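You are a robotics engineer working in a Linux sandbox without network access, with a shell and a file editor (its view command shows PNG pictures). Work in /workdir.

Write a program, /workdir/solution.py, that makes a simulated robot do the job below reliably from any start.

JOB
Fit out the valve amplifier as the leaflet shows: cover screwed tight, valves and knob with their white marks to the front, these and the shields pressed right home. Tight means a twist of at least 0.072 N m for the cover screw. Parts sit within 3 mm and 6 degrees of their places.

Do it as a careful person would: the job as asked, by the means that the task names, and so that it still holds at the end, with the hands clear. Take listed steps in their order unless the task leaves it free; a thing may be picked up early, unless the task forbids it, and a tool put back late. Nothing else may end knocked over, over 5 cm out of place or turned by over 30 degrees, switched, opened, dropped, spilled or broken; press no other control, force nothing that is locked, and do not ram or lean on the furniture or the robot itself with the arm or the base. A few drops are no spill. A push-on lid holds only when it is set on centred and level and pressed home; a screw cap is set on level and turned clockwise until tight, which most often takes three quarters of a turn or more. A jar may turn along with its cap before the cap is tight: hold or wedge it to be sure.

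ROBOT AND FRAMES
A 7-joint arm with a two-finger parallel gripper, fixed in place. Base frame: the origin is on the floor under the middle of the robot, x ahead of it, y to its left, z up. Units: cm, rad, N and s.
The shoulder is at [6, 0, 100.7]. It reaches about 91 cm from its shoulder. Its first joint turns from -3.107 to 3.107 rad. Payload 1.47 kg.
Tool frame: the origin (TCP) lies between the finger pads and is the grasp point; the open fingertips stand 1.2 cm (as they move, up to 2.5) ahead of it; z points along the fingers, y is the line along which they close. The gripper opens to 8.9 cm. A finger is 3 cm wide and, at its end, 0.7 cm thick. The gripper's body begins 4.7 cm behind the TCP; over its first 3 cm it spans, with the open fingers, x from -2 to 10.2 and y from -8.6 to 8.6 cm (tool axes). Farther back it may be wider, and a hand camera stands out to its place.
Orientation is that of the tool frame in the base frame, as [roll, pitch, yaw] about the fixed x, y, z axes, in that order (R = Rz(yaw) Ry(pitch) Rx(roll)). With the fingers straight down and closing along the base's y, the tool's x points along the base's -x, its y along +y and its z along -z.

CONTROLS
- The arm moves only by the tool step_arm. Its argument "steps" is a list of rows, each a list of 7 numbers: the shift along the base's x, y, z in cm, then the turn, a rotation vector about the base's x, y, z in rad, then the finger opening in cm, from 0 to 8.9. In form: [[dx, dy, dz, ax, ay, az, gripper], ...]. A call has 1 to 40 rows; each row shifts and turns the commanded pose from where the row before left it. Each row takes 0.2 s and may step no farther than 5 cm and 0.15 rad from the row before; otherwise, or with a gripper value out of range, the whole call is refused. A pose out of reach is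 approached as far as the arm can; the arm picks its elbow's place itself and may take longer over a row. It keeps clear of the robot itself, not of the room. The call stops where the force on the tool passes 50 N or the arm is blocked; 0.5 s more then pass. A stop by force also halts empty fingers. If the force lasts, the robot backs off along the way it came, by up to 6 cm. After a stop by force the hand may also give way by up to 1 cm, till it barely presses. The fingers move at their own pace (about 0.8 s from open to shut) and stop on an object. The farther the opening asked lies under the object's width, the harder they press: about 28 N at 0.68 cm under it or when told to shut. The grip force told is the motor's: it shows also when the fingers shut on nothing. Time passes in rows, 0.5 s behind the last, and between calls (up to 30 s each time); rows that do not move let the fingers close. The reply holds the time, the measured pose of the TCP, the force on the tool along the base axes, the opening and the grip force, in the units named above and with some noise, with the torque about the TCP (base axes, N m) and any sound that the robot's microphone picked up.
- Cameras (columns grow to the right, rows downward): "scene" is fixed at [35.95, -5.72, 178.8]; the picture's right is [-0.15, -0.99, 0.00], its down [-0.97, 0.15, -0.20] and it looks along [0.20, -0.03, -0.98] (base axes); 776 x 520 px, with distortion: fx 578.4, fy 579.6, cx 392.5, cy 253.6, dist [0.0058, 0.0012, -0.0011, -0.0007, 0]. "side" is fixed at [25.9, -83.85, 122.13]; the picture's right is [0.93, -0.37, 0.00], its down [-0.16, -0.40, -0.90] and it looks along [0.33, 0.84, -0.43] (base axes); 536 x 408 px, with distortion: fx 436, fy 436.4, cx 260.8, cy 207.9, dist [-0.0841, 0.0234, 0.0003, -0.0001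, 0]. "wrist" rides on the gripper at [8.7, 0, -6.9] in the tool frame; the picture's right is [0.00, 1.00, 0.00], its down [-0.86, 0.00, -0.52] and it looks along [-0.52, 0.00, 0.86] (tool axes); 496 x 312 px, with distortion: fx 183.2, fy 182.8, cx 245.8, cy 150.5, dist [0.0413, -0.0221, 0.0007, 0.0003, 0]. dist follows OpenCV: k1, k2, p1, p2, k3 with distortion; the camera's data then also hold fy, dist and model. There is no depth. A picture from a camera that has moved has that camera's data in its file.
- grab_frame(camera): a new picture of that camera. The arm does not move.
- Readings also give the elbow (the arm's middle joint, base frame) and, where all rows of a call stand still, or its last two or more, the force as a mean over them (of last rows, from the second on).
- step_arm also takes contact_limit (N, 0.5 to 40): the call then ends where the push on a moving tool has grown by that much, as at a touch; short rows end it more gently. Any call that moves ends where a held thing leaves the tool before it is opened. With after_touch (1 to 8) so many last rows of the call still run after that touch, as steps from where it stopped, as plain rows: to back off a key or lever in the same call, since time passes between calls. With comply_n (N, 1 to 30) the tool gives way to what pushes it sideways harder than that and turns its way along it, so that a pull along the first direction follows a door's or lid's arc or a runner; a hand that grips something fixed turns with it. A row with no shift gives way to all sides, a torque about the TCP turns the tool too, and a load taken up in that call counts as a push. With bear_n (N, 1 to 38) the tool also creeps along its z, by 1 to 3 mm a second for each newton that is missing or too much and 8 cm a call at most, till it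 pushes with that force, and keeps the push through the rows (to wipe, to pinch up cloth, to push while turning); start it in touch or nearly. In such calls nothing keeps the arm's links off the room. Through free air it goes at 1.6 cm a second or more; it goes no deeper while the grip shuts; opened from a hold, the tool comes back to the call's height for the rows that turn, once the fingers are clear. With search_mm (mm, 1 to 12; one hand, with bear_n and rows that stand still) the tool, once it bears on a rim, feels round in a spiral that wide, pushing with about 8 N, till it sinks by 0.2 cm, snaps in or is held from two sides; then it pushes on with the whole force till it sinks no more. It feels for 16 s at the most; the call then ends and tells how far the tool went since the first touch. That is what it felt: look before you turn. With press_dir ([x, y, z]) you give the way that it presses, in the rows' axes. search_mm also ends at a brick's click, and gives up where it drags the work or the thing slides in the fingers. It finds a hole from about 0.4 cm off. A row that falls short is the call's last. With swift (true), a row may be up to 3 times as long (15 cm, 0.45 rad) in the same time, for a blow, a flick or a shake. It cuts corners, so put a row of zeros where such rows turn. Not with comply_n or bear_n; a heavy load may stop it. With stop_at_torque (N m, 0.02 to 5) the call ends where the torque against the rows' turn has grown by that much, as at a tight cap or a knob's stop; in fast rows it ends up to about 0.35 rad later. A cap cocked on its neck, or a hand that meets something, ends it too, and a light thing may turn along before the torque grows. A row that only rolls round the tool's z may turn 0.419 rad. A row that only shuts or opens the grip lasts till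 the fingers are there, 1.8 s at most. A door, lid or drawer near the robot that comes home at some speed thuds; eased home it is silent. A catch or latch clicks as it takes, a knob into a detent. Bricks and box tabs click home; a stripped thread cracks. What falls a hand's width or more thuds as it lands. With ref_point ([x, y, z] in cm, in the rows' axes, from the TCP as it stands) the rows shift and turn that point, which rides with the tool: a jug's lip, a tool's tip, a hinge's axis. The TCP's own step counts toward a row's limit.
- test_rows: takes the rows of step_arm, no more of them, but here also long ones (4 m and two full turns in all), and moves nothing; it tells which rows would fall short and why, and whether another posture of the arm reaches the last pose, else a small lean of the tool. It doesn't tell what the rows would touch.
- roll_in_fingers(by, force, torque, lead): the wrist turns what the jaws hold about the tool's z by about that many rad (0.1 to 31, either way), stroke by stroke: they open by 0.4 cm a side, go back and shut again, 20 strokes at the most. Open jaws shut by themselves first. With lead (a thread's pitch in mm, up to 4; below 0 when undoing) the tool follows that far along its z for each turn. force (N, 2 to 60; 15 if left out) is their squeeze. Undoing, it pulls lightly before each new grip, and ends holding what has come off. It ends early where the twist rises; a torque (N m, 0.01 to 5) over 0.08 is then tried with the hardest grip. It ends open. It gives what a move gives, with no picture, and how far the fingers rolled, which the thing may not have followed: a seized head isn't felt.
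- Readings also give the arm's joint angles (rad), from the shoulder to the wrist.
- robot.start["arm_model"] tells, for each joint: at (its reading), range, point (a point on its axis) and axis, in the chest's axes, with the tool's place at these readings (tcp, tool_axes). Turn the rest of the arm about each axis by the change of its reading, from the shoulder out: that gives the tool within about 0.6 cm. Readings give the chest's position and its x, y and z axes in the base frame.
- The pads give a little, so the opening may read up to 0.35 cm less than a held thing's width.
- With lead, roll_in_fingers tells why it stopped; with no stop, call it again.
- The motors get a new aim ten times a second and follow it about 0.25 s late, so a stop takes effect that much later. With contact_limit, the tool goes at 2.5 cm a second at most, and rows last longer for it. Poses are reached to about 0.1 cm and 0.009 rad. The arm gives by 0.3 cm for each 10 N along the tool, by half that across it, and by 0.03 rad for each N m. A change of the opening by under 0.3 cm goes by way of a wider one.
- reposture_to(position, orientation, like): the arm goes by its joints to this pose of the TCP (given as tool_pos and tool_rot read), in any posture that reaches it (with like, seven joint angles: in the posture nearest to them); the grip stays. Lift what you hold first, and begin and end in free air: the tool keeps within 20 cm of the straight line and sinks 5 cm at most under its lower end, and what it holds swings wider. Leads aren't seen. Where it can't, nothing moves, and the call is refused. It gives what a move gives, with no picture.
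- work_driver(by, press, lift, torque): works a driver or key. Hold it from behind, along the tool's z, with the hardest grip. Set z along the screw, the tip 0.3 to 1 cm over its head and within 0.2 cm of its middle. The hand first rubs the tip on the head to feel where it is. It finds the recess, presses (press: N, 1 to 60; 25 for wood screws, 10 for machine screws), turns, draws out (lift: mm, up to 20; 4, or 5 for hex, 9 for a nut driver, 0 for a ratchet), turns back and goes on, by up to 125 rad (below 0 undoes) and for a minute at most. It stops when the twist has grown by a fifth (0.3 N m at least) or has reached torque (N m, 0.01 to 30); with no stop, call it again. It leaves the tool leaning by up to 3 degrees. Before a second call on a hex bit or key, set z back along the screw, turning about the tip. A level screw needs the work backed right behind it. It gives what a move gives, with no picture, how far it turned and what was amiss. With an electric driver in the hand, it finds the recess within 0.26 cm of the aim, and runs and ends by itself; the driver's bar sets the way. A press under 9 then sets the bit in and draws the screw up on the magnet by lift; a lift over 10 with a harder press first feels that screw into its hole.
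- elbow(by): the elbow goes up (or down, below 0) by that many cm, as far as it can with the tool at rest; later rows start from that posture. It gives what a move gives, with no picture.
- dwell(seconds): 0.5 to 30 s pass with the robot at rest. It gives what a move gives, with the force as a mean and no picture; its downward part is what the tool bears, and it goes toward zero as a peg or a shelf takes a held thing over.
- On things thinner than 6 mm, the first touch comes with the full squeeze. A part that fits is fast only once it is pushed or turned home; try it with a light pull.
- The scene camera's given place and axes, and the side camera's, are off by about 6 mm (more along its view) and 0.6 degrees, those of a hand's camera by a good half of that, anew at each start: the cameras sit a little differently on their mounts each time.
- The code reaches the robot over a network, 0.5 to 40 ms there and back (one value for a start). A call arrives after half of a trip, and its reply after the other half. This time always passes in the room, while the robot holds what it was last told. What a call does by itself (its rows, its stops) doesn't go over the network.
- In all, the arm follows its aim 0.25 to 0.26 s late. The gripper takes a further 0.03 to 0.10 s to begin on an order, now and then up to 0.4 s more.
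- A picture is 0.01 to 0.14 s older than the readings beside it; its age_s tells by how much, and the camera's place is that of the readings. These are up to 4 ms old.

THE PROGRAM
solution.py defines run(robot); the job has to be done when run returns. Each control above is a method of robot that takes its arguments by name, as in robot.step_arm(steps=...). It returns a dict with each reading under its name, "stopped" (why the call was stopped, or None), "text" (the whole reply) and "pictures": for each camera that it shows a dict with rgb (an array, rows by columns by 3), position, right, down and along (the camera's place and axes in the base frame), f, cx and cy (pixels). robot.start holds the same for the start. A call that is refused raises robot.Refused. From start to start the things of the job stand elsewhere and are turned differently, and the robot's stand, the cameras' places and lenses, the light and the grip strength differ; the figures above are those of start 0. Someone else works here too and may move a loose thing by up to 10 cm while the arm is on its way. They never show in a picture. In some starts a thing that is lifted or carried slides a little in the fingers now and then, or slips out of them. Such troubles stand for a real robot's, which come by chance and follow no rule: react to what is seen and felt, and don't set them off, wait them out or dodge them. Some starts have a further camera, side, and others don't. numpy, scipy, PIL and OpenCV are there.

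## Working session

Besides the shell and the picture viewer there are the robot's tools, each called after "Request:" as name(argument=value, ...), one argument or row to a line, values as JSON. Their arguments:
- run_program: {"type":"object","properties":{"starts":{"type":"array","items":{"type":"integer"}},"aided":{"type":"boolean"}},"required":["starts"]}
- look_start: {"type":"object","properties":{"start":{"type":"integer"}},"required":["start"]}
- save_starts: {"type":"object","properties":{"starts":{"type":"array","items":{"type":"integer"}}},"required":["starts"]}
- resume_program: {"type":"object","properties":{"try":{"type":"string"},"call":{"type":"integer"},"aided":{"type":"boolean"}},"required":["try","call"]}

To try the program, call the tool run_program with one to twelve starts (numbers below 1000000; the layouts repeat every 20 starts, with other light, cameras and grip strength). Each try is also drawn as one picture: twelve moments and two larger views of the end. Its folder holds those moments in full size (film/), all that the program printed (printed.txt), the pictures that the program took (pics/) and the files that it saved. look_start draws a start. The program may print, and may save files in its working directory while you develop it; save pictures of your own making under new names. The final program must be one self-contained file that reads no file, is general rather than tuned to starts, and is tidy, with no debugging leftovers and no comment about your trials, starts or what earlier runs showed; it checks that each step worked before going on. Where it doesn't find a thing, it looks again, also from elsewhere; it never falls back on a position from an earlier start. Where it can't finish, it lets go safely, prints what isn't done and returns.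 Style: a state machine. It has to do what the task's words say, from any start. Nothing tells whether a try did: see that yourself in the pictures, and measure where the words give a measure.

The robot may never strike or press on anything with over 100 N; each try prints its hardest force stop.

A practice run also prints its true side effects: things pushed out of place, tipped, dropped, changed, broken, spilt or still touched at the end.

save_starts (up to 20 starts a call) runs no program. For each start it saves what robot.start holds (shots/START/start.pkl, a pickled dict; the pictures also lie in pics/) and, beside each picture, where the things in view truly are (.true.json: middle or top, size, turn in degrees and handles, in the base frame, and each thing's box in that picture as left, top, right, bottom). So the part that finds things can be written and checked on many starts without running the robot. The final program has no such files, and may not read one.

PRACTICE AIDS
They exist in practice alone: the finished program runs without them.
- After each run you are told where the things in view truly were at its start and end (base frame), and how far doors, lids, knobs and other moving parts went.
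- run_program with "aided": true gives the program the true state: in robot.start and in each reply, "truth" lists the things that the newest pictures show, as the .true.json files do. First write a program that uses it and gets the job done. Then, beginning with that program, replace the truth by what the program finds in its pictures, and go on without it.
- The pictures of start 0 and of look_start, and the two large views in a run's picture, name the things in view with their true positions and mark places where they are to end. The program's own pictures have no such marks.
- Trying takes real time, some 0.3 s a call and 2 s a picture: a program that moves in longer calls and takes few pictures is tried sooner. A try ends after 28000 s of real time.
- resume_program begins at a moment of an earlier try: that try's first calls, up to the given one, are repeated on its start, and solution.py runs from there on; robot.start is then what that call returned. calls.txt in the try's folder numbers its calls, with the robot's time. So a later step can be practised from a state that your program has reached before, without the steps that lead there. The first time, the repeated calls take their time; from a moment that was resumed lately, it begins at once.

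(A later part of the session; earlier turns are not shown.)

```bash
cd /workdir; sed -n 1,360p src/f_job.py
```

```text
# ---------------------------------------------------------------------------------------------------- the job

# Spots that the hand's camera searches: how far beyond the chassis and how far to its left.
SWEEP_SPOTS = ((10, 28), (10, -28), (-6, 30), (-6, -30), (22, -8), (22, 12), (10, 48), (10, -48))
KNOB_TOLERANCE = math.radians(3.5)


class Odds:
    """How likely a hole is at each level offset from its site. Tries that miss it narrow that down."""
    SPOTS = np.stack(np.meshgrid(*[np.arange(-55, 56) * 0.02] * 2), -1)

    def __init__(self, yaw, spread, catch, middle=(0.0, 0.0)):
        """The spread is along the pads and across them; a try that is within catch of the hole finds it."""
        self.catch = catch
        self.odds = (4.0 + (((self.SPOTS - middle) @ rot_z(yaw)[:2, :2] / spread) ** 2).sum(2)) ** -3

    def best(self):
        return self.SPOTS.reshape(-1, 2)[np.argmax(cv2.GaussianBlur(self.odds, (0, 0), 0.5 * self.catch / 0.02))]

    def missed(self, spot, by=0.0, by_less_than=math.inf):
        away = np.linalg.norm(self.SPOTS - spot, axis=2)
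        self.odds[(away < max(by, self.catch)) | (away > by_less_than)] *= 0.15


class State(Enum):
    SURVEY = auto()
    CALIBRATE = auto()
    SWEEP = auto()
    NEXT = auto()
    LOCATE = auto()
    APPROACH = auto()
    GRASP = auto()
    CARRY = auto()
    SET_DOWN = auto()
    FEEL_IN = auto()
    DRIVE = auto()
    PRESS_IN = auto()
    RELEASE = auto()
    PRESS_TOP = auto()
    CHECK = auto()
    TURN_KNOB = auto()
    PUT_BACK = auto()
    SEEK = auto()
    INSPECT = auto()
    DRAG = auto()
    TUMBLE = auto()
    RECOVER = auto()
    GIVE_UP = auto()
    FINISH = auto()
    DONE = auto()


class Job:
    """The state machine. Each state is a method that does its step, checks it and names the next state."""
    TRIES = 10

    def __init__(self, robot):
        self.robot, self.world, self.arm = robot, World(), Arm(robot)
        self.kin = Kinematics(robot.start)
        self.planner, self.eyes = Planner(self.kin, self.world), Eyes(robot, self.arm, self.world)
        self.steps, self.undone = list(STEPS), []
        self.surveys, self.troubles, self.shifts, self.calibrated = 0, 0, 0, False
        self.scene = None       # the newest picture of the fixed camera
        self.picture = None     # the newest picture of the part over its place
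        self.part = None        # the part in work, as it last stood
        self.astray = False     # whether it stands badly at its place and is to be taken again
        self.lost = None        # where it was last known to be, while it is lost
        self.spots = []         # where it is to be looked for, and how far round each spot
        self.cramped = False    # whether the hand has had no room at it where it lies
        self.slide = None       # how it is to be dragged from there
        self.hold = None        # how it is to sit, or sits, in the fingers
        self.holding = False
        self.bias = None        # a hold as the camera showed it, and as it was
        self.yaw = 0.0          # the part's yaw at its place

    @property
    def action(self):
        return self.steps[0][0]

    @property
    def place(self):
        return self.steps[0][1]

    @property
    def site(self):
        return self.part.foot if self.action == 'put back' else self.world.site(self.place)

    def run(self, state=State.SURVEY):
        while state is not State.DONE:
            self.planner.whim = 0.7 * self.troubles
            try:
                state = getattr(self, state.name.lower())()
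            except (Trouble, self.robot.Refused) as trouble:
                print(f'{state.name.lower()}: {trouble}')
                self.troubles += 1
                last_resort = {State.GIVE_UP: State.FINISH, State.FINISH: State.DONE}
                state = last_resort.get(state, State.RECOVER if self.troubles < self.TRIES else State.GIVE_UP)
        if self.undone:
            print('Not done: ' + ', '.join(f'{action} the {place.name}' for action, place in self.undone))
        else:
            print('The amplifier is fitted out.')

    # ------------------------------------------------------------------------------------------------ moves

    def go(self, pose):
        """Go to a pose by a path that keeps clear."""
        spheres = hand_spheres(max(self.arm.gap, self.arm.opening))
        if self.holding:
            spheres = np.r_[spheres, self.hold.spheres()]
        path = self.planner.route(self.arm.pose, self.arm.joints[6], pose, spheres, self.hold.kind if self.holding else None)
        if path is None:
            raise NoWay('there is no clear way')
        arrived = self.arm.follow(path)
        row = int(np.argmin(np.linalg.norm(path[:, :3] - self.arm.position, axis=1)))
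        if self.holding:        # a slip is felt some rows late
            self.check_grip(path[max(row - 4, 0), :3])
        if not arrived:
            reason = self.arm.reply['stopped'] or 'out of reach'
            self.arm.line(path[max(row - 2, 0)], pace=1.0, touch=15.0)
            raise Trouble(f'the arm was stopped on its way: {reason}')

    def go_to_see(self, spot, height, side=None, slant=0.4):
        """Bring the hand's camera over a spot; tells whether that could be done."""
        try:
            self.go(self.planner.view(spot, self.arm.pose, height, side, slant))
        except NoWay:
            return False
        return True

    def rise_to(self, z):
        """Go straight up till the TCP is at least that high."""
        self.arm.line(shifted(self.arm.pose, UP * max(z - self.arm.position[2], 0.3)), pace=1.5)

    def park(self, choice=0):
        """Draw the arm back to where it hides least of the work from the fixed camera, or to the next best place."""
        data, here = self.robot.start['pictures']['scene'], self.kin.polar(self.arm.pose, self.arm.joints[6])
        eye, along = np.array(data['position']), np.array(data['along'])
        middle = eye + along * (BENCH_Z - eye[2]) / along[2] if self.world.chassis is None else self.world.chassis.foot
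        azimuth = self.kin.azimuth(middle)
        sights = unit(middle + np.outer(np.arange(-40, 41, 10), rot_z(azimuth)[:, 1]) - eye)

        def in_the_way(polar):
            wrist = self.kin.from_polar(polar)[:3] + UP * 25.0
            return np.maximum(16.0 - np.linalg.norm(np.cross(wrist - eye, sights), axis=1), 0).sum() + abs(polar[0] - here[0])

        parks = sorted((np.array([azimuth + side, 30.0, BENCH_Z + 31.0, np.clip(here[3], -1.7, 1.7), 0.0])
                        for side in (-0.9, 0.0, 0.9)), key=in_the_way)
        park = parks[choice % len(parks)]
        if self.calibrated:
            self.go(self.kin.from_polar(park))
        elif not self.arm.follow(self.planner.between([here, park])):
            raise Trouble('the arm cannot draw back')
        self.raise_elbow()

    def raise_elbow(self):
        """In free air, bring an elbow that has drifted aside back to where the planner takes it to be."""
        joints = self.kin.solve(self.arm.pose[None])[0][0]
        if 0.15 < np.abs(joints - self.arm.joints)[3:].max() < 1.5 and abs(joints[6]) < MAX_ROLL + 0.2:
            self.arm.reposture(joints)

    def check_grip(self, last_seen=None):
        if abs(self.arm.gap - self.hold.width + 0.1) > 0.35:
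            if self.holding:
                self.lost = self.arm.position if last_seen is None else last_seen
            self.holding = False
            raise Trouble(f'the {self.hold.kind} is not in the fingers')

    def foot_height(self):
        """Height of the held part's foot over its site."""
        return self.arm.at(self.hold.foot)[2] - self.site[2]

    def foot_offset(self):
        """How far the held part's foot is off its site, along x and y."""
        return (self.arm.at(self.hold.foot) - self.site)[:2]

    def over(self, height, offset=(0.0, 0.0), twist=0.0):
        """The hand pose that has the held part's foot that high over its site."""
        return self.hold.pose(self.site + np.r_[offset, height], self.yaw + twist)

    def poise(self, offset):
        """Bring the held part down its site's axis, to just over where it meets; tells whether it touched nothing."""
        arm, place = self.arm, self.place
        high = place.clear > place.meet + 0.5 and self.foot_height() > place.clear - 1.0
        if self.foot_height() < place.meet + 0.2:
            arm.line(shifted(arm.pose, UP * (place.meet + 0.4 - self.foot_height())), pace=0.3, touch=12.0)
        for gate in [place.clear + 0.5] * bool(high) + [place.meet + 0.4]:
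            if not arm.line(self.over(gate, offset), pace=0.4, touch=3.0):
                return False
            arm.align(self.over(gate, offset), self.hold.foot, 0.06)
        return True

    def lower(self, offset=(0.0, 0.0)):
        """Lower the held part until it touches."""
        if self.poise(offset):
            self.arm.line(self.over(self.place.home - 0.6, offset), pace=0.12, touch=3.0)

    def push(self, offset, limits):
        """Press in small steps until the part snaps home or resists, then ease off. The limits hold outside and inside.

        Till it touches, the part is kept on its aim; from then on the hand goes where the seat leads it.
        Tells whether it bore on anything."""
        arm, place, touched = self.arm, self.place, False
        for _ in range(60):
            depth = place.meet - self.foot_height()
            if arm.snapped or self.foot_height() < place.home - 0.5 or arm.load > np.interp(depth, (0.1, 0.5), limits):
                break
            touched = touched or arm.load > 1.5 or depth > 0.3
            down = DOWN * (0.12 if arm.load < 4.0 else 0.08)
            if touched:
                arm.give_way(down, self.hold.foot if self.holding else None)
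            else:
                arm.nudge(down + 0.6 * np.r_[offset - self.foot_offset(), 0.0])
        load = arm.load
        arm.nudge(UP * GIVE * max(load - 1.0, 0.0))
        return load > 1.5

    def gauge(self):
        """Touch the cover beside its hole with the held screw, to learn how far that stands out of the fingers."""
        arm, place = self.arm, self.place
        beside = rot_z(self.world.chassis.yaw)[:2, 0] * 0.9
        arm.line(self.over(place.meet + 0.9, beside), touch=3.0)
        touched = not arm.line(self.over(place.meet - 0.7, beside), pace=0.1, touch=2.5)
        if not touched:
            raise Trouble(f'the {place.name} does not touch the cover')
        self.hold = replace(self.hold, foot=self.hold.foot + arm.axes.T @ DOWN * (self.foot_height() - place.meet))
        arm.line(self.over(place.clear + 0.5, beside))

    def run_down(self, weight):
        """Load the screwdriver and let it run while it sinks; tells whether the screw has got tight."""
        arm, spot, stalls, sunk = self.arm, self.foot_offset(), 0, math.inf
        for _ in range(8):
            if arm.load - weight < 4.5:
                arm.nudge(np.r_[0.7 * (spot - self.foot_offset()), -0.08])      # under load the arm creeps sideways
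        while sunk > 0.08 or stalls == 1:
            before = self.foot_height()
            stalls = stalls + 1 if arm.run_screwdriver() else 0
            self.check_grip()
            sunk = before - self.foot_height()
            if stalls > 1 or (stalls and self.foot_height() < self.place.home + 0.15):
                return True
        return False

    def look_holding(self):
        """Measure how the part sits in the fingers; returns the picture, less what the part hides."""
        picture = self.eyes.hand()
        seen = self.eyes.held(picture, self.hold)
        if seen is not None:
            seen = seen.moved(*self.bias)
            if seen.kind != 'tool' or math.dist(seen.foot, self.hold.foot) > 0.25:      # its far tip is measured roughly
                self.hold = seen
        self.eyes.mask(picture, self.hold.spheres())
        return picture

    def follow_chassis(self, seen, doubt):
        """Take over a new measure of the chassis if it differs by more than its doubt; tells whether it did."""
        place = self.place
        moved = math.dist(seen.point(place.u, place.v, DECK), self.world.site(place)) > doubt
        if moved or abs(wrap(seen.yaw - self.world.chassis.yaw)) > 0.1 * doubt:
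            self.world.chassis = seen
        return seen is self.world.chassis

    def step_done(self):
        self.steps.pop(0)
        self.troubles, self.shifts = 0, 0
        return State.NEXT

    def take_again(self, part, reason):
        """The part stands badly at its place, and counts as a loose one again."""
        self.world.fitted.remove(self.place)
        self.world.loose.append(part)
        self.part, self.astray = part, True
        raise Trouble(reason)

    # ----------------------------------------------------------------------------------------------- states

    def survey(self):
        """Find the chassis and the loose things with the fixed camera."""
        self.park(self.surveys)
        self.surveys += 1
        self.scene = self.eyes.fixed()
        if self.calibrated:
            chassis = self.eyes.refind_chassis(self.scene)
            if chassis is not None:
                self.follow_chassis(chassis, 1.0)
        else:
            chassis = find_chassis(self.scene, self.scene.on_level(self.scene.centre, self.world.bench), 55.0)
            if chassis is None:
                raise Trouble('the chassis is not in sight')
            self.world.chassis = chassis
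        self.eyes.take_stock(self.scene, self.world.chassis.foot, 55.0)
        return State.SWEEP if self.calibrated else State.CALIBRATE

    def calibrate(self):
        """Measure the chassis and the hand camera's mount from three views, then correct the fixed camera."""
        sign, pictures = math.copysign(1.0, -self.arm.joints[6]), []
        for yaw, tilt in ((1.7 * sign, -0.1), (0.0, 0.35), (-1.7 * sign, 0.2)):
            target = self.world.chassis.point(-1.5, 0.0, DECK)
            self.go(self.planner.view(target, self.arm.pose, 21.0, yaws=[yaw], tilts=[tilt]))
            pictures.append(self.eyes.hand())
        chassis = find_chassis(pictures[1], self.world.chassis.foot, 14.0)
        if chassis is None:
            raise Trouble('the chassis is not where it was seen')
        self.eyes.mount, self.world.chassis, miss = calibrate(pictures, chassis, self.eyes.mount)
        if miss > 0.4:
            raise Trouble('the views of the chassis do not agree')
        self.calibrated = True
        self.eyes.correct(self.scene)
        self.eyes.take_stock(self.scene, self.world.chassis.foot, 55.0)
        return State.SWEEP

    def sweep(self):
        """Search round the chassis with the hand's camera for what is still missing."""
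        world = self.world
        needed = {HOLDER.get(place.kind, place.kind) for _, place in self.steps}
        outward = rot_z(self.kin.azimuth(world.chassis.foot))
        small = [thing.foot for thing in world.loose if thing.kind in ('cover', 'shield', 'block', 'knob')]
        middle = np.mean(small or [world.chassis.foot], axis=0)
        spots = [world.chassis.foot + outward @ (*spot, 0.0) for spot in SWEEP_SPOTS]
        for spot in sorted(spots, key=lambda spot: math.dist(spot, middle)):
            if not any(map(world.lacks, needed)):
                break
            self.rise_to(world.bench + 29.0)
            if self.go_to_see(spot, 42.0):
                self.eyes.take_stock(self.eyes.hand(), spot, 24.0)
        return State.NEXT

    def next(self):
        if not self.steps:
            return State.FINISH
        if self.holding:
            return State.PUT_BACK if self.action == 'put back' else State.TUMBLE if self.hold.kind in FALLEN else State.CARRY
        if self.action == 'put back':
            self.undone.append(self.steps[0])
            return self.step_done()
        if self.place in self.world.fitted:
            return State.CHECK
        if self.lost is not None and self.place.kind in WAYS:
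            return State.SEEK
        return State.APPROACH if self.astray else State.LOCATE

    def locate(self):
        """Look at where a part of the kind should stand, from several sides if need be, and choose the part and its hold."""
        kind = self.place.kind
        height, slant = (22.0, 0.7) if kind in VALVES else (42.0, 0.4) if kind == 'tool' else (27.0, 0.4)
        self.arm.opening = 8.9
        self.raise_elbow()
        for aim in sorted(self.world.of_kind(kind), key=lambda thing: math.dist(thing.foot, self.arm.position)):
            front = aim.yaw if kind in VALVES else self.kin.azimuth(aim.foot) + math.pi
            for side in (front if kind in (*VALVES, 'tool') else None, front + 0.8, front - 0.8, front + 1.7, front - 1.7):
                if not self.go_to_see(aim.foot, height, side, slant):
                    continue
                picture = self.eyes.hand()
                fresh = self.eyes.take_stock(picture, aim.foot, 17.0)
                offers = [thing for holder in fresh for thing in [holder, *self.world.contents(holder)] if thing.kind == kind]
                if kind == 'tool' and not offers:       # from close by it may hide its stand
                    offers = [aim]
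                seen = [self.eyes.part(picture, offer, 0.9 if kind == 'tool' else 0.35) for offer in offers]
                parts = [part for part, whole in seen if whole]
```

```bash
cd /workdir; sed -n 361,704p src/f_job.py
```

```text
                options = [(*self.planner.choose_hold(part, self.place), part) for part in parts]
                if options:
                    _, self.hold, self.part = min(options, key=lambda option: option[0])
                    if self.hold is None:
                        raise Trouble(f'the hand has no room at the {kind}')
                    return State.APPROACH
        self.world.doubt(HOLDER.get(kind, kind))
        if kind in WAYS and self.troubles > 1:      # it may have been knocked over
            return State.SEEK
        raise Trouble(f'no {kind} is found')

    def approach(self):
        """Hover at the part and measure it from close by."""
        self.arm.opening = self.hold.opening
        self.go(self.planner.hover(self.hold.pose(self.part.foot, self.part.yaw), self.part))
        seen, _ = self.eyes.part(self.eyes.hand(), self.part, 0.6)
        if seen is None or math.dist(seen.foot, self.part.foot) > 0.5 or abs(wrap(seen.yaw - self.part.yaw)) > 0.3:
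            raise Trouble(f'the {self.part.kind} no longer stands as it did')
        self.part = seen
        return State.GRASP

    def grasp(self):
        """Go in, shut the fingers and draw the part out."""
        arm, part = self.arm, self.part
        grasp = self.hold.pose(part.foot, part.yaw)
        arm.line(self.planner.hover(grasp, part))
        arrived = arm.line(grasp, touch=4.0)
        self.cramped = not arrived and arm.position[2] - grasp[2] > self.hold.spare_depth()
        if self.cramped:
            raise Trouble(f'the hand touched something on its way to the {part.kind}')
        if arrived:
            arm.align(grasp, np.array([0.0, 0.0, 1.5]), 0.08)
        arm.fingers(self.hold.width - 1.0)
        self.check_grip()
        self.hold = replace(self.hold, foot=arm.axes.T @ (part.foot - arm.position) * [1, 0, 1])
        seen = self.eyes.held(self.eyes.hand(), self.hold)
        if seen is not None and abs((seen.top() - self.hold.top()) @ tool_axes(0.0, self.hold.lean)[0]) > 0.8:
            raise Trouble(f'the {part.kind} has been moved')
        # Little of the knob or the screwdriver shows in the fingers, so only changes from this view will count.
        self.bias = (seen if seen and part.kind in ('knob', 'tool') else self.hold, self.hold)
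        self.holding, self.astray, self.lost, arm.snapped = True, False, None, False
        self.world.take(part)
        free = arm.line(shifted(grasp, UP * self.world.pull_out(part)), pace=0.6, touch=20.0)
        self.check_grip()
        if not free:
            raise Trouble(f'the {part.kind} does not come free')
        self.hold = self.hold.righted()
        return State.NEXT

    def carry(self):
        """Bring the part over its place, and look at how it sits in the fingers and where the chassis is."""
        self.yaw, _ = self.planner.choose_yaw(self.hold, self.place)
        for _ in range(3):
            self.go(self.over(self.place.clear + 2.0))
            former = self.hold
            self.picture = self.look_holding()
            chassis = self.eyes.fit_chassis(self.picture, self.world.chassis)
            moved = chassis.score > CHASSIS_FIT and self.follow_chassis(chassis, 0.45)
            if not moved and math.dist(former.foot, self.hold.foot) < 0.4 and abs(former.spin - self.hold.spin) < 0.07:
                break
        return {'cover': State.SET_DOWN, 'screw': State.FEEL_IN, 'tool': State.DRIVE}.get(self.place.kind, State.PRESS_IN)

    def set_down(self):
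        """Lower the cover to the deck, and centre it on its posts from just above."""
        self.lower()
        rest = self.foot_height()
        if abs(rest) > 0.4:
            raise Trouble('the cover does not come down on the deck')
        self.arm.align(self.over(rest + 0.1), self.hold.foot, 0.025)
        self.check_grip()
        return State.RELEASE

    def feel_in(self):
        """Peck with the screw until it is in the cover's hole, then slide it over the post until it drops in."""
        arm, place = self.arm, self.place
        cover = fit_thing(self.picture, self.world.at_home(PLACES[0]), 0.6, 0.1)
        hole = self.world.hole_offset(cover, place) * (cover.score > 0.5)       # the fingers may hide the cover
        spread = (0.16, 0.11)       # the screw leans most easily along the pads
        in_cover = Odds(arm.pose[3], spread, 0.13, hole * max(1 - 0.06 / max(np.linalg.norm(hole), 1e-6), 0))
        in_post = Odds(arm.pose[3], spread, 0.08)
        if self.troubles:
            self.gauge()
        arm.line(self.over(place.clear + 0.5, in_cover.best()), touch=3.0)
        for _ in range(20):
            if self.foot_height() > POST + 0.1:
                arm.align(self.over(place.meet + 0.25, in_cover.best()), self.hold.foot, 0.05)
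                arm.line(self.over(place.home - 0.2, in_cover.best()), pace=0.1, touch=2.5)
            else:
                arm.bear(2.5, rows=7, slide=in_post.best() - self.foot_offset())
            if self.foot_height() < POST - 0.15:
                break
            (in_cover if self.foot_height() > POST + 0.1 else in_post).missed(self.foot_offset())
        if self.foot_height() > place.home + 0.15:
            arm.bear(3.0, rows=10)
        self.check_grip()
        if not -0.5 < self.foot_height() - place.home < 0.4 or np.linalg.norm(self.foot_offset()) > 0.4:
            raise Trouble(f'the {place.name} does not drop into its post')
        return State.RELEASE

    def drive(self):
        """Feel for the screw's recess with the bit, and run the screw down until the twist has reached its mark."""
        arm, place = self.arm, self.place
        arm.nudge(np.zeros(3))
        odds, weight = Odds(arm.pose[3], (0.25, 0.14), 0.17), arm.load
        for _ in range(10):
            self.lower(odds.best())
            spot, on_head = self.foot_offset(), self.foot_height() > place.home + 0.15
            tight = self.run_down(weight)
            arm.line(shifted(arm.pose, UP * (place.clear + 0.6 - self.foot_height())), pace=0.3)
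            if tight:
                return self.step_done()
            odds.missed(spot, *((0.0, 0.65) if on_head else (0.4,)))
            self.look_holding()
        raise Trouble(f'the {place.name} does not get tight')

    def press_in(self):
        """Set the part on its socket or shaft and press until it snaps home, or at least stands well in."""
        odds, yaw, keyed = Odds(self.arm.pose[3], (0.12, 0.08), 0.15), self.yaw, self.place.kind in VALVES
        for twist in (0.0, 0.09, -0.09, 0.0, 0.0, 0.0, 0.16, -0.16):
            self.yaw = yaw + twist * keyed
            spot = odds.best() if self.yaw == yaw else np.zeros(2)
            self.poise(spot)
            borne = self.push(spot, (9.0, 16.0) if keyed else (7.0, 11.0))
            self.check_grip()
            if self.yaw == yaw:
                odds.missed(self.foot_offset())
            if not self.arm.snapped:
                self.look_holding()
            if self.arm.snapped or (borne and self.foot_height() < self.place.meet - 0.6):
                return State.RELEASE
        raise Trouble(f'the {self.place.name} does not go in')

    def let_go(self, part):
        self.arm.fingers(self.hold.opening)
        self.holding = False
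        self.rise_to(part.foot[2] + KINDS[part.kind].height + 5.0)

    def release(self):
        self.world.fitted.append(self.place)
        self.let_go(self.world.at_home(self.place))
        return State.CHECK if self.arm.snapped or self.place.kind in ('cover', 'screw') else State.PRESS_TOP

    def press_top(self):
        """Press on a part that is in but not home with the shut fingertips."""
        grip, self.hold = self.hold, self.planner.choose_press(self.hold, self.place, self.yaw)
        self.arm.fingers(0.0)
        self.arm.line(self.over(self.place.meet + 0.8))
        self.lower()
        self.push(np.zeros(2), (14.0, 28.0))
        part = Thing(grip.kind, self.site + UP * self.foot_height(), self.yaw)
        self.rise_to(self.arm.position[2] + 4.0)
        self.hold = grip
        if not self.arm.snapped:
            self.take_again(part, f'the {self.place.name} does not snap home')
        return State.CHECK

    def check(self):
        """Look at the part in its place. A valve or shield that has snapped in is home, and can only face the right way."""
        place, home = self.place, self.world.at_home(self.place)
        if place.kind in VALVES or place.kind == 'shield':
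            return self.step_done()
        seen, whole = self.eyes.part(self.eyes.hand(), home, 0.5)
        if not whole:
            self.go(self.planner.view(home.foot, self.arm.pose, 20.0, side=self.troubles * 2.0))
            seen, whole = self.eyes.part(self.eyes.hand(), home, 0.5)
        if not whole:
            raise Trouble(f'the {place.name} does not show at its place')
        if place.kind == 'cover' and max(np.linalg.norm(self.world.hole_offset(seen, head)) for head in HEADS) > 0.22:
            self.take_again(replace(seen, yaw=self.yaw + wrap(seen.yaw - home.yaw)), 'the cover is off its posts')
        if place.kind == 'knob' and abs(wrap(seen.yaw - home.yaw)) > KNOB_TOLERANCE:
            self.part = replace(home, yaw=seen.yaw)
            return State.TURN_KNOB
        return self.step_done()

    def turn_knob(self):
        """Take the knob again and turn its mark to the front."""
        arm, knob = self.arm, self.part
        error = wrap(knob.yaw - self.yaw)
        arm.opening = self.hold.opening
        self.go(self.over(self.place.clear + 2.0))
        if arm.line(self.over(self.place.home + 0.15), touch=4.0):
            arm.align(self.over(self.place.home + 0.15), self.hold.foot, 0.06)
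            arm.fingers(self.hold.width - 1.0)
            arm.line(self.over(self.place.home + 0.15, twist=-error))
        self.let_go(knob)
        self.troubles += 1
        return State.CHECK if self.troubles < self.TRIES else State.GIVE_UP

    def put_back(self):
        """Stand the held part where it came from; if that is a holder, look first whether it has been moved."""
        arm, world, place = self.arm, self.world, self.place
        self.yaw = self.part.yaw
        if self.part.hole is not None and self.troubles % 4 < 3:
            kind, number = self.part.hole
            former, = world.of_kind(kind)
            short = self.hold.hidden_ahead(15.0) + 3.0 * (self.troubles % 4)
            self.go(self.over(15.0, -short * rot_z(self.yaw - self.hold.spin)[:2, 0]))
            found = self.eyes.take_stock(self.look_holding(), former.foot, 14.0, [kind])
            if not found:
                raise Trouble(f'the {kind} is not in sight')
            foot = found[0].point(*HOLES[kind][number][1:])
            if math.dist(foot, self.part.foot) > 0.5:
                self.part = replace(self.part, foot=foot, yaw=self.part.yaw + wrap(found[0].yaw - former.yaw))
                self.yaw = self.part.yaw
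        self.go(self.over(place.clear + 1.5))
        odds = Odds(arm.pose[3], (0.4, 0.25), 0.45)
        for _ in range(5):
            self.lower(odds.best())
            odds.missed(self.foot_offset())
            if self.part.hole is not None and self.foot_height() > 0.6:
                arm.feel_round()
            self.check_grip()
            if abs(self.foot_height()) < 0.6:
                self.let_go(self.part)
                world.restore(self.part)
                return self.step_done()
        raise Trouble(f'the {place.name} does not go back')

    def seek(self):
        """List where a lost part may be: where the fixed camera shows something new, or else round where it was lost."""
        world, kind = self.world, self.place.kind
        near = next((thing.foot for thing in world.of_kind(kind)), self.site) if self.lost is None else self.lost
        world.loose = [thing for thing in world.loose
                       if thing.kind not in WAYS[kind] or (thing.score and not thing.is_like(self.part))]
        self.park(self.troubles // 3)
        self.scene = self.eyes.fixed()
        self.eyes.take_stock(self.scene, near, 25.0, [other for other in ('shield', 'block', 'knob') if other != kind])
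        reach = float(np.clip(1.5 * KINDS[kind].width, 2.5, 7.0))
        spots = self.eyes.novelties(self.scene, kind, near, 2 + (kind == 'screw') + self.troubles // 2)
        self.spots = [(spot, reach) for spot in spots if world.away(spot) < 12.0]
        self.spots.insert(1, (world.ground(near[None])[0], 2 * reach))
        return State.INSPECT

    def inspect(self):
        """Look at the next of those spots from all sides. If the part is there, choose a hold for the way that it lies."""
        world, kind = self.world, self.place.kind
        spot, reach = self.spots.pop(0)
        self.arm.opening = 8.9
        self.raise_elbow()
        height, count = (10.0, 6) if kind == 'screw' else (17.0 + max(KINDS[way].height for way in WAYS[kind]), 4)
        sides = self.kin.azimuth(spot) + np.linspace(2.3, -2.3, count) * math.copysign(1.0, -self.arm.joints[6])
        pictures = [self.eyes.hand() for side in sides + 0.3 * (self.troubles % 3 - 1) if self.go_to_see(spot, height, side, 0.7)]
        guesses = [thing for thing in world.seats(kind) if math.dist(thing.foot[:2], spot[:2]) < reach + 2.0]
        part = Hunt(pictures, world).find(kind, spot, reach, guesses) if len(pictures) > 1 else Thing(kind, spot)
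        if part.score < Hunt.PROOF[kind]:
            if self.spots:
                return State.INSPECT
            raise Trouble(f'the lost {kind} is not found')
        if math.dist(part.foot[:2], spot[:2]) > 5.0:
            self.spots.insert(0, (part.foot, 3.5))
            return State.INSPECT
        marks = [mark for picture in pictures if (mark := self.eyes.mark(picture, part.kind, part.foot, np.eye(3))) is not None]
        part.yaw = min(marks, key=lambda mark: np.abs(wrap(np.array(marks) - mark)).sum(), default=part.yaw)
        cost, self.hold, self.part = self.planner.choose_take(part, self.place)
        self.lost = part.foot
        drag = self.planner.choose_drag(self.part, self.place) if cost > MAKESHIFT or self.cramped else None
        world.loose.append(self.part)
        if drag:
            self.hold, self.slide = drag
            return State.DRAG
        if self.hold is None:
            raise Trouble(f'the hand has no room at the {part.kind}')
        self.arm.opening = self.hold.opening
        self.go(self.planner.hover(self.hold.pose(self.part.foot, self.part.yaw), self.part))
        self.raise_elbow()
        return State.GRASP

    def drag(self):
        """Press the shut fingertips on a part that the hand cannot take, and draw it to where there is more room."""
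        arm, part, self.cramped = self.arm, self.part, False
        pose = self.hold.pose(part.foot, part.yaw)
        arm.opening = 0.0
        self.go(shifted(pose, UP * 5.0))
        self.raise_elbow()
        arm.line(shifted(pose, DOWN * 0.8), pace=0.3, touch=3.0)
        if arm.position[2] > pose[2] + 0.8:
            raise Trouble(f'the hand touched something on its way to the {part.kind}')
        arm.bear(8.0, rows=20, slide=(self.slide + 0.6 * unit(self.slide))[:2])      # the part lags behind
        return self.look_again(part.foot + self.slide)

    def look_again(self, spot):
        """Rise from a fallen part that has been moved to a spot, and inspect it there."""
        self.rise_to(self.world.bench + 17.0)
        self.world.loose = [thing for thing in self.world.loose if thing is not self.part]
        self.lost, self.spots, self.shifts = spot, [(spot, 3.5)], self.shifts + 1
        if self.shifts % 4 == 0:
            raise Trouble(f'the {self.place.name} does not stand up')
        return State.INSPECT

    def tumble(self):
        """Set a fallen part down on free ground, a quarter turn nearer to upright."""
        _, spot, rest = self.planner.choose_rest(self.hold, self.arm.position)
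        if spot is None:
            raise Trouble(f'there is no room to set the {self.hold.kind} down')
        self.go(shifted(rest, UP * 2.5))
        self.raise_elbow()
        self.arm.line(shifted(rest, DOWN * 1.5), pace=0.2, touch=3.0)
        self.check_grip()
        if self.arm.position[2] > rest[2] + 1.5:
            raise Trouble(f'something is in the way of the {self.hold.kind}')
        self.let_go(self.part)
        return self.look_again(spot)

    def recover(self):
        """Get clear, look at the chassis or the whole bench anew, and take up the step again."""
        arm = self.arm
        if self.holding:
            self.check_grip()
            free = not arm.snapped and arm.line(shifted(arm.pose, UP * max(self.place.clear + 2.0 - self.foot_height(), 0.3)),
                                                pace=0.3, touch=20.0)
            if not free and self.action == 'fit' and np.linalg.norm(self.foot_offset()) < 0.6:
                return State.RELEASE
            self.rise_to(arm.position[2] + self.world.bench + 18.0 - arm.at(self.hold.foot)[2])
            chassis = self.eyes.refind_chassis(self.look_holding())
            if chassis is not None:
                self.follow_chassis(chassis, 0.45)
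            return State.NEXT
        arm.fingers(max(arm.opening, arm.gap + 1.4))
        if self.part is not None and math.dist(arm.position[:2], self.part.foot[:2]) < 4.0:
            arm.line(max(arm.pose, self.planner.hover(arm.pose, self.part), key=lambda pose: pose[2]))
        self.rise_to(self.world.bench + 20.0)
        return State.NEXT if self.calibrated and (self.troubles % 2 or self.lost is not None) else State.SURVEY

    def give_up(self):
        """Leave the rest undone. What is held goes back where it stood or, failing that, is set down where it is."""
        self.undone += [step for step in self.steps if step not in self.undone]
        if self.holding and self.action != 'put back':
            self.steps, self.troubles = [('put back', way_back(self.place.name, self.hold.kind))], 0
            return State.RECOVER
        if self.holding:
            self.arm.line(shifted(self.arm.pose, UP * (self.world.bench - 0.5 - self.arm.at(self.hold.foot)[2])), touch=3.0)
            self.arm.fingers(self.hold.opening)
            self.holding = False
        return State.FINISH

    def finish(self):
        """Leave the hand open and clear of the work."""
        self.rise_to(self.world.bench + 26.0)
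        self.park()
        return State.DONE


def run(robot):
    Job(robot).run()
```

```bash
cd /workdir; cat src/d_fit.py
```

```text
class Outline:
    """The edges of a kind that show from an eye point, as short strokes of three points in the kind's own frame."""

    def __init__(self, kind, eye):
        self.eye, self.facing, self.strokes = eye, math.atan2(eye[1], eye[0]), []
        shape = KINDS.get(kind)
        if kind in FALLEN:
            part, foot, axes = own_frame(kind)
            self.add(foot + np.array(Outline(part, (eye - foot) @ axes).strokes) @ axes.T)
        elif kind in HOLES:
            self.box(*shape.half, 0.0, shape.height, 1.2)
        elif kind == 'tool':
            self.screwdriver(shape.height)
        elif kind == 'cover':
            self.cover(shape)
        elif kind in VALVES:
            side, foot, neck, cap, disc = VALVE_LOOKS[kind]
            self.tube(side, PIN + 0.3, PIN + 2.4, foot=False)
            self.arc(foot, PIN, 1.25)
            self.arc(neck, PIN + 2.55, 0.9)
            self.arc(*cap)
            if math.dist(eye, UP * disc[1]) < 14.0:     # it shows only from close by
                self.arc(*disc)
        elif kind == 'shield':
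            self.tube(2.07, 0.0, shape.height, 1.5, foot=False)
            self.rim(2.07, 0.0, eye[2] < 0.0)
            self.rim(2.07, shape.height, eye[2] > shape.height)
            if eye[2] > shape.height:
                self.arc(0.9, shape.height)
        elif kind == 'knob':
            self.tube(shape.radius, 0.0, shape.height, foot=False)
            for z, facing in ((0.0, eye[2] < 0.0), (shape.height, eye[2] > shape.height)):
                if facing:
                    self.arc(shape.radius, z, 1.3, back=True)
                else:
                    self.rim(shape.radius, z, False)
        elif kind == 'screw':
            self.arc(shape.radius, shape.height - 0.15)
            self.tube(0.2, 0.8, 1.2, 0.4, foot=False)
        elif kind == 'post':
            self.arc(0.55, 0.0)
            self.arc(0.25, 0.0)
        elif kind == 'chassis':
            for name, u, v, w in LANDMARKS:
                self.strokes += [stroke + (u, v, DECK + w) for stroke in Outline(name, eye - (u, v, DECK + w)).strokes]
        else:
            self.socket(kind)

    def cover(self, shape):
        """The edges of the faces that are turned to the eye, the far ones that show through its open side, and its top's marks."""
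        middle, half = UP * shape.height / 2, np.array([*shape.half, shape.height / 2])
        corners = {True: [], False: []}
        for axis, *signs in itertools.product(range(3), (-1, 1), (-1, 1)):
            near = (np.insert(signs, axis, 0) * (self.eye - middle) > half + 0.5).any()
            corners[near].append(np.array([np.insert(signs, axis, end) for end in (-1, 1)]))
        if self.eye[2] < -0.5:
            for ends in corners[False]:
                self.line(*(middle + (half - WALL) * ends), 0.5)
            self.strokes = [stroke for stroke in self.strokes if
                            (np.abs(np.cross(stroke[1], self.eye)[1::-1] / (self.eye[2] - stroke[1, 2])) < half[:2] - 2 * WALL).all()]
        for ends in corners[True]:
            self.line(*(middle + half * ends), 1.0)
        if self.eye[2] > shape.height + 0.5:
            if abs(unit(self.eye - 2 * middle)[0]) < 0.75:
                for u, side in itertools.product(SLOTS, (-0.15, 0.15)):
                    self.line((u + side, -1.5, shape.height), (u + side, 1.5, shape.height), 1.5)
            else:       # seen along their row, the slots run into one patch
                self.box(SLOTS[-1] + 0.2, 1.7, None, shape.height, 0.8)
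            for u in (-3.9, 3.9):
                self.arc(0.3, shape.height, centre=(u, 0.0))

    def screwdriver(self, top):
        """The white cross on its top, the rims of its body and the body's two outer edges."""
        for turn in (rot_z(quarter * math.pi / 2) for quarter in range(4)):
            for side in (-0.12, 0.12):
                self.line(turn @ (0.18, side, top), turn @ (0.5, side, top), 0.16)
            self.line(turn @ (0.53, -0.08, top), turn @ (0.53, 0.08, top), 0.16)
            facing = self.eye @ turn[:, 0] > 2.1
            self.line(*(turn @ (2.08, end, TOOL_SKIRT if facing else top - 0.3) for end in (-1.5, 1.5)), 0.5)
            if facing != (self.eye @ turn[:, 1] > 2.1):
                self.line(turn @ (2.0, 2.0, TOOL_SKIRT + 0.5), turn @ (2.0, 2.0, top - 1.0), 2.0)

    def socket(self, kind):
        """The pin holes of a socket, or the dots round the knob's shaft, with the white dot in front."""
        if kind == 'dial':
            dots = [(1.85, angle, 0.13) for angle in range(-120, 151, 30)] + [(1.85, 180, 0.25)]
        elif kind == 'small socket':
            dots = [(0.963, angle, 0.22) for angle in (180, 90, -90, 30, -30)] + [(2.4, 180, 0.25)]
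        else:
            dots = [(0.8, 44, 0.25), (0.8, -44, 0.25), (0.826, 134, 0.25), (0.826, -134, 0.25), (2.4, 180, 0.25)]
            self.arc(1.6, 0.0)
        for distance, angle, radius in dots:
            self.arc(radius, 0.0, centre=(rot_z(math.radians(angle)) @ [distance, 0, 0])[:2])

    def add(self, points):
        self.strokes += list(points.reshape(-1, 3, 3))

    def line(self, a, b, step):
        count = 3 * max(1, round(math.dist(a, b) / step))
        self.add(np.asarray(a, float) + np.outer((np.arange(count) + 0.5) / count, np.subtract(b, a)))

    def rim(self, radius, z, whole):
        self.arc(radius, z, math.pi if whole else math.acos(min(radius / math.hypot(*self.eye[:2]), 1.0)))

    def arc(self, radius, z, span=math.pi, centre=(0.0, 0.0), back=False):
        count = 3 * max(6 if span > 3 else 4, round(2 * span * radius / 0.6))
        angles = self.facing + math.pi * back + span * (2 * (np.arange(count) + 0.5) / count - 1)
        self.add(np.stack([centre[0] + radius * np.cos(angles), centre[1] + radius * np.sin(angles), np.full(count, z)], 1))

    def tube(self, radius, low, high, step=0.6, foot=True):
        edge = math.acos(min(radius / math.hypot(*self.eye[:2]), 1.0))
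        for angle in (self.facing - edge, self.facing + edge):
            self.line(rot_z(angle) @ [radius, 0, low], rot_z(angle) @ [radius, 0, high], step)
        if foot:
            self.arc(radius, low, edge)

    def box(self, half_u, half_v, low, high, step):
        corners = np.array([(-half_u, -half_v), (half_u, -half_v), (half_u, half_v), (-half_u, half_v)])
        for a, b in zip(corners, np.roll(corners, -1, 0)):
            self.line((*a, high), (*b, high), step)
            if low is not None and (self.eye[:2] - (a + b) / 2) @ unit(a + b) > 1.0:
                self.line((*a, low), (*b, low), step)


# Landmarks on the bare chassis: look, u, v, height over the deck.
LANDMARKS = (('socket', -0.2, 0.0, 0.04), ('socket', -0.4, 11.8, 0.04), ('socket', -0.4, -11.8, 0.04),
             ('small socket', -6.0, 6.8, 0.04), ('small socket', -6.0, -6.8, 0.04), ('dial', -6.6, 0.0, 0.01),
             ('post', 6.6, 3.9, POST), ('post', 6.6, -3.9, POST))


def level_freedoms(shift, turn=0.0):
    """How far a standing thing may be from where it is expected: rows of a shift and a turn."""
    return np.array([[shift, 0, 0, 0, 0, 0], [0, shift, 0, 0, 0, 0], [0, 0, 0, 0, 0, turn]])[:3 if turn else 2]


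def fit_outline(picture, kind, foot, axes, freedoms, hidden=None):
    """Move a thing within its freedoms until its edges lie on the picture's: foot, axes and a score from 0 to 1."""
    amounts, score = np.zeros(len(freedoms)), 0.0

    def placed(amount):
        twist = amount @ freedoms
        return foot + twist[:3], Rotation.from_rotvec(twist[3:]).as_matrix() @ axes

    for pixel_step in (1.2, 0.5, 0.2, 0.08):
        at, turned = placed(amounts)
        own = np.array(Outline(kind, (picture.place - at) @ turned).strokes)
        clear = picture.shows(at + own @ turned.T).all(1)
        if hidden is not None:
            clear &= ~hidden(at + own[:, 1] @ turned.T)
        if clear.sum() < max(6, 0.3 * len(own)):
            return foot, axes, 0.0
        own = own[clear]
        pixels = picture.project(at + own @ turned.T)
        along = unit(pixels[:, 2] - pixels[:, 0])
        moves = np.array([picture.project(a + own @ t.T) - pixels for a, t in map(placed, amounts + 0.1 * np.eye(len(amounts)))]) * 10
        steps = pixel_step / np.maximum(np.abs(moves).max((1, 2, 3)), 1.0)
        counts = np.minimum(np.ceil(1 / steps), 14) if pixel_step > 1 else np.full(len(steps), 3)
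        steps = 1 / counts if pixel_step > 1 else steps
        grid = np.array(list(itertools.product(*(np.arange(-n, n + 1) * step for n, step in zip(counts, steps)))))
        trials = (pixels + np.tensordot(grid, moves, 1)).reshape(len(grid), -1, 2).astype(np.float32)
        slope_x, slope_y = (cv2.remap(image, trials, None, cv2.INTER_LINEAR).reshape(len(grid), -1, 3, 3).mean(2)
                            for image in picture.slopes)
        contrast = np.linalg.norm(slope_x * along[:, 1:] - slope_y * along[:, :1], axis=2)
        scores = (contrast / (contrast + 0.05)).mean(1)
        best = np.argmax(scores - 0.02 * ((amounts + grid) ** 2).sum(1))
        amounts, score = amounts + grid[best], float(scores[best])
    return *placed(amounts), score


def fit_thing(picture, thing, shift, turn=0.0, hidden=None):
    """A standing thing as the picture has it."""
    foot, axes, score = fit_outline(picture, thing.kind, thing.foot, rot_z(thing.yaw), level_freedoms(shift, turn), hidden)
    return replace(thing, foot=foot, yaw=math.atan2(axes[1, 0], axes[0, 0]), score=score)


def find_mark(picture, kind, foot, axes):
    """Direction of the white mark in the part's own frame, and how clearly it stands out."""
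    step = math.radians(1.5)
    eye = (picture.place - foot) @ axes
    angles = math.atan2(eye[1], eye[0]) + np.arange(-120, 120) * step
    if kind == 'knob':
        rings, width, span = [(r, KINDS[kind].height) for r in np.linspace(0.65, 1.2, 6)], 16, 120
    else:
        rings, width, span = [(VALVE_LOOKS[kind][0] + 0.01, z) for z in np.linspace(PIN + 0.6, PIN + 2.1, 8)], 10, 38
    own = np.array([np.stack([r * np.cos(angles), r * np.sin(angles), np.full(len(angles), z)], 1) for r, z in rings])
    points = foot + own @ axes.T
    # On a driver valve's cream base, light and shade outdo the mark; there it is told by being less warm.
    whiteness = np.log(picture.rgb.astype(np.float32) + 12.0) @ np.float32([-(kind == 'driver'), 0.0, 1.0])
    rows = picture.sample(cv2.GaussianBlur(whiteness, (0, 0), 0.5), points)
    flanks = np.roll(rows, width, 1), np.roll(rows, -width, 1)
    ridge = np.median(np.where(picture.shows(points), rows - np.maximum(*flanks), 0.0), axis=0)
    best = 120 - span + int(np.argmax(ridge[120 - span:120 + span + 1]))
    around = np.arange(best - width, best + width + 1)
    profile = rows.mean(0).take(around, mode='wrap')
    profile -= np.linspace(profile[0], profile[-1], len(profile))
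    weights = np.maximum(profile - 0.4 * profile.max(), 0) + 1e-9
    return wrap(angles[0] + step * (weights @ around) / weights.sum()), float(ridge[best]) * (abs(best - 120) < span - 1 or span == 120)


def find_line(picture, foot, axes, reach):
    """The white line on a knob, near the knob's own x: its direction, the knob's foot as it tells, and the match."""
    step, margin = 0.02, round(reach / 0.02)
    along, across = np.meshgrid(np.arange(-10 - margin, 59 + margin) * step, np.arange(-22 - margin, 23 + margin) * step)
    bar = ((along > 0.25) & (np.abs(across) < 0.13)).astype(np.float32)
    template = cv2.GaussianBlur(bar, (0, 0), 0.07 / step)[margin:-margin, margin:-margin]
    own, grey = np.stack([along, across, np.full(bar.shape, KINDS['knob'].height)], -1), picture.rgb.astype(np.float32).mean(2)
    matches = []
    for angle in np.radians(np.arange(-20, 20.1, 0.5)):
        turned = axes @ rot_z(angle)
        scores = cv2.matchTemplate(picture.sample(grey, foot + own @ turned.T), template, cv2.TM_CCOEFF_NORMED)
        _, score, _, at = cv2.minMaxLoc(scores)
        matches.append((angle, foot + turned[:, :2] @ (np.array(at) - margin) * step, score))
    return max(matches, key=lambda found: found[2])


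def fit_screwdriver(picture, foot, axes):
    """The held screwdriver, whose x is toward the camera: foot, axes and the match.

    The white cross on its top gives the place of that end, and the lower edge of its blue body gives the tilt.
    Where that edge is out of sight, it is taken to have turned about the pads."""
    height, step = KINDS['tool'].height, 0.03
    top, red = foot + axes[:, 2] * height, np.log(picture.rgb[..., 0].astype(np.float32) + 12.0)
    plane = np.stack(np.meshgrid(*[np.arange(-70, 71) * step] * 2), -1)
    cross = ((np.abs(plane).max(2) < 0.53) & (np.abs(plane).min(2) < 0.12)).astype(np.float32)
    template, matches = cv2.GaussianBlur(cross, (0, 0), 1.3)[45:-45, 45:-45], []
    for centre in top + np.outer(np.arange(-1.2, 1.21, 0.1), unit(top - picture.place)):
        scores = cv2.matchTemplate(picture.sample(red, centre + plane @ axes[:, :2].T), template, cv2.TM_CCOEFF_NORMED)
        _, score, _, (column, row) = cv2.minMaxLoc(scores)
        matches.append((score, *(centre + axes[:, 0] * (peak(scores, row, column)[0] - 45) * step)))
    scores, centres = np.array(matches)[:, 0], np.array(matches)[:, 1:]
    top, expected = np.average(centres, 0, np.maximum(scores - scores.max() + 0.02, 0)), top
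    if (picture.place - top) @ axes[:, 0] < 2.7:
        axes = Rotation.from_rotvec(axes[:, 1] * ((top - expected) @ axes[:, 0]) / 4.1).as_matrix() @ axes
        return top - axes[:, 2] * height, axes, float(scores.max())
    rgb = cv2.GaussianBlur(picture.rgb.astype(np.float32), (0, 0), 0.7)
    blue = (rgb[..., 2] - rgb[..., 0]) / (rgb[..., 2] + rgb[..., 0] + 20)
    tilted = Rotation.from_rotvec(np.outer(np.arange(0.2, -0.2, -0.002), axes[:, 1])).as_matrix() @ axes
    skirt = np.array([(2.08, y, TOOL_SKIRT - height) for y in (-1.2, -0.9, -0.6, 0.6, 0.9, 1.2)])
    profile = picture.sample(np.clip(blue - np.median(blue), 0.0, 0.3), top + np.einsum('nij,kj->nki', tilted, skirt)).mean(1)
    drop = profile[:-16] - profile[16:]
    axes = tilted[8 + round(np.average(np.arange(len(drop)), weights=np.maximum(drop - 0.7 * drop.max(), 0) + 1e-9))]
    return top - axes[:, 2] * height, axes, float(scores.max()) * (drop.max() > 0.05)


def calibrate(pictures, chassis, mount):
    """Correct the hand camera's mount and the chassis' pose together, from the landmarks in several views."""
    own = np.array([(u, v, DECK + w) for _, u, v, w in LANDMARKS])

    def landmarks(x):
        return x[6:9] + own @ rot_z(x[9]).T

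    def misses(x):
        for picture in pictures:
            picture.remount(x[:6])
        predicted = [picture.project(landmarks(x), float) for picture in pictures]
        pixels = np.ravel([predicted[view][index] - pixel for view, index, pixel in seen])
        return np.r_[pixels / (1 + (pixels / 0.5) ** 2) ** 0.25, 1.2 * x[:3], 100.0 * x[3:6], 1.5 * (x[8] - BENCH_Z)]

    x = np.r_[mount, chassis.foot, chassis.yaw]
    for shift in (0.3, 0.15):
        seen = []
        for view, picture in enumerate(pictures):
            picture.remount(x[:6])
            whole = fit_thing(picture, Thing('chassis', x[6:9], x[9]), 3 * shift, 0.1 * shift)
            for index, (name, *_) in enumerate(LANDMARKS):
                found = fit_thing(picture, Thing(name, whole.point(*own[index]), whole.yaw), shift)
                if found.score > 0.45:
                    seen.append((view, index, picture.project(found.foot, float)))
        if len(seen) < 4 * len(pictures):
            raise Trouble('too few landmarks of the chassis are in view')
        result = least_squares(misses, x)
        x = result.x
    return x[:6], Thing('chassis', x[6:9], wrap(x[9]), 1.0), float(np.median(np.abs(result.fun)))


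def find_chassis(picture, centre, half):
    """The match whose sockets and posts fit best, or None."""
    fits = [fit_thing(picture, guess, 0.8, 0.07) for guess in search(picture, 'chassis', centre, half, 5)]
    best = max(fits, key=lambda thing: thing.score, default=None)
    return best if best is not None and best.score > 0.48 else None


def distinct(things):
    """The best-scoring things, less those that overlap a better one."""
    kept = []
    for thing in sorted(things, key=lambda t: -t.score):
        if all(math.dist(thing.foot, other.foot) > 0.8 * KINDS[thing.kind].width for other in kept):
            kept.append(thing)
    return kept


def evidence(picture, kind, feet, yaw):
    """How far a picture's edges speak for or against a thing, at each of some feet that lie close together."""
    axes, middle = rot_z(yaw), feet.mean(0)
    strokes = np.array(Outline(kind, (picture.place - middle) @ axes).strokes) @ axes.T
    ends, pixels = picture.project(middle + strokes), picture.project(feet[:, None] + strokes[:, 1])
    cosine, sine = np.hsplit(unit(ends[:, 2] - ends[:, 0]), 2)
    slope_x, slope_y = (cv2.remap(image, pixels, None, cv2.INTER_LINEAR) for image in picture.slopes)
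    across, along = (np.sqrt(np.einsum('ijk,ijk->ij', slope, slope))
                     for slope in (slope_x * sine - slope_y * cosine, slope_x * cosine + slope_y * sine))
    contrast = np.maximum(across - along, 0.0)
    return ((contrast / (contrast + 0.05) - 0.22) * cv2.remap(picture.free, pixels, None, cv2.INTER_NEAREST)).sum(1)


def screw_evidence(picture, kind, feet, yaw):
    """The same for a screw, which is too small and too shiny to be told by its outline alone.

    Points are complex numbers, in cm from the middle of its head: along the screw as the picture has it, and across."""
    _, foot, axes = own_frame(kind)
    ends, middle = (foot + np.outer((0.0, HEAD), axes[:, 2])) @ rot_z(yaw).T, feet.mean(0)
    scale = picture.focal[0] / ((middle + ends[1] - picture.place) @ picture.axes[:, 2])
    way = complex(*np.diff(picture.project(middle + ends), axis=0)[0]) / scale + 1e-6
    heads, length, way = picture.project(feet + ends[1])[:, None], abs(way), way / abs(way)

    def sample(image, points):
        pixels = heads + scale * np.c_[(way * points).real.ravel(), (way * points).imag.ravel()]
        return cv2.remap(image, pixels.astype(np.float32), None, cv2.INTER_LINEAR)

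    def slopes(points):
        return sample(picture.slopes[0], points) + 1j * sample(picture.slopes[1], points)

    def edge(points, normals):
        slope = slopes(points) / np.reshape(way * normals, (-1, 1))
        contrast = np.maximum(np.linalg.norm(slope.real, axis=2) - np.linalg.norm(slope.imag, axis=2), 0.0)
        return (contrast / (contrast + 0.04)).mean(1)

    fan, sides = np.exp(1j * np.radians(np.arange(-120, 121, 30))), np.array([[0.21j], [-0.21j]])
    shank = np.linspace(0.1 - length, min(0.1 - length, -0.55), 4)
    around = np.r_[0.9 * fan[1:-1], (shank[::2] + 3.3 * sides).ravel(), -length - 0.65 * fan[1:-1]]
    head = sample(picture.features, np.r_[0.0, 0.22 * 1j ** np.arange(4)])
    clutter = np.linalg.norm(slopes(around), axis=2).max(1)
    glint = np.maximum(head[..., 0] - np.median(sample(picture.features, around)[..., 0], axis=1, keepdims=True), 0.0)
    beyond = (0.8, 1.1, -length - 0.5, -length - 0.8) + sides       # where the edges of something longer would go on
    pro = 10.0 * edge(shank + sides, 1j) + 21.0 * edge(0.36 * fan.real + 0.45j * fan.imag, fan) + 5.5 * (glint / (glint + 0.25)).mean(1)
    contra = 14.0 * edge(beyond, 1j) + 14.0 * clutter / (clutter + 0.08) + 9.0 * np.linalg.norm(head[..., 1:].mean(1), axis=1)
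    return (pro - contra - (2.0 if kind in FALLEN else 0.5)) * sample(picture.free, np.array([0.0, -length])).all(1)


def square(half, count):
    """Level offsets on a grid that reaches half to each side."""
    ticks = np.linspace(-half, half, count)
    return np.array([(x, y, 0.0) for x in ticks for y in ticks])


def is_hidden(points, eye, prisms):
    """Whether upright prisms stand between points and an eye above them."""
    sight = eye - points
    rays = points[:, None] + np.arange(0.2, 13.0, 0.8)[:, None] * (sight / sight[:, 2:])[:, None]
    return ((prism_gaps(rays, prisms) < 0) & (rays[..., 2, None] < prisms[:, 6])).any((1, 2))


class Hunt:
    """Looks for a lost part in pictures from several sides, in all the ways that it can lie."""
    STEPS = {'cover': 0.5, 'shield': 0.4, 'knob': 0.25, 'screw': 0.15}
    PROOF = {'cover': 15.0, 'shield': 6.0, 'knob': 7.0, 'screw': 3.2}

    def __init__(self, pictures, world):
        self.pictures, self.world, self.prisms = pictures, world, world.prisms()

    def find(self, part, spot, reach, guesses):
        """The best match among these guesses and on the ground within reach of a spot."""
        step, tiles = self.STEPS[part], math.ceil(reach / 3.5)
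        matches, span = [], 2 * math.pi if part == 'screw' else math.pi
        for middle in spot + square(reach - reach / tiles, tiles):
            feet = self.world.ground(middle + square(reach / tiles - step / 2, round(2 * reach / tiles / step)))
            matches += [self.best(kind, feet, np.arange(0.0, span, self.yaw_step(kind, 1.3 * step))) for kind in WAYS[part]]
        matches = sorted(matches, key=lambda thing: -thing.score)[:8] + guesses
        matches = [self.polish(replace(thing, yaw=thing.yaw + flip), step) for thing in matches for flip in (0.0, math.pi)]
        return max(matches, key=lambda thing: thing.score)

    def best(self, kind, feet, yaws):
        """The best of these feet and yaws. A picture has no say where known things hide the part."""
        scores, weigh = np.zeros((len(yaws), len(feet))), screw_evidence if kind in WAYS['screw'] else evidence
        for picture in self.pictures:
            if math.dist(picture.place, feet.mean(0)) > 4.0 + KINDS[kind].height:
                in_sight = ~is_hidden(feet + UP * KINDS[kind].height, picture.place, self.prisms)
                scores += np.array([weigh(picture, kind, feet, yaw) for yaw in yaws]) * in_sight / len(self.pictures)
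        if weigh is screw_evidence:     # a screw stays on nothing round, and the marks on such things are much like it
            scores *= prism_gaps(feet, self.prisms[:-1][self.prisms[:-1, 3] == 0]).min(1) > 0.3
        turn, at = np.unravel_index(np.argmax(scores), scores.shape)
        return Thing(kind, feet[at], wrap(yaws[turn]), float(scores[turn, at]))

    @staticmethod
    def yaw_step(kind, step):
        """The turn that shifts a kind's corners by a step; a full one for round things."""
        shape = KINDS[kind]
        return step / math.hypot(*shape.half) if shape.half[0] else 2 * math.pi

    def polish(self, thing, step):
        for fine in (step / 2, step / 5):
            turns = np.arange(-2, 3) * self.yaw_step(thing.kind, fine) if KINDS[thing.kind].half[0] else np.zeros(1)
            thing = self.best(thing.kind, thing.foot + square(3 * fine, 7), thing.yaw + turns)
        if thing.kind in WAYS['knob']:
            thing.score += 8.0 * self.line_clarity(thing)
        return thing

    def line_clarity(self, knob):
        """A knob's outline is the same from both ends; how clearly does its white line show on the end taken for its top?"""
        _, foot, axes = own_frame(knob.kind)
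        foot, axes = knob.point(*foot), rot_z(knob.yaw) @ axes
        facing = [picture for picture in self.pictures if unit(picture.place - foot) @ axes[:, 2] > 0.35]
        marks = [find_mark(picture, 'knob', foot, axes) for picture in facing] or [(0.0, 0.25)]
        return abs(np.mean([np.clip(clarity, 0.0, 0.6) * np.exp(1j * mark) for mark, clarity in marks]))
```

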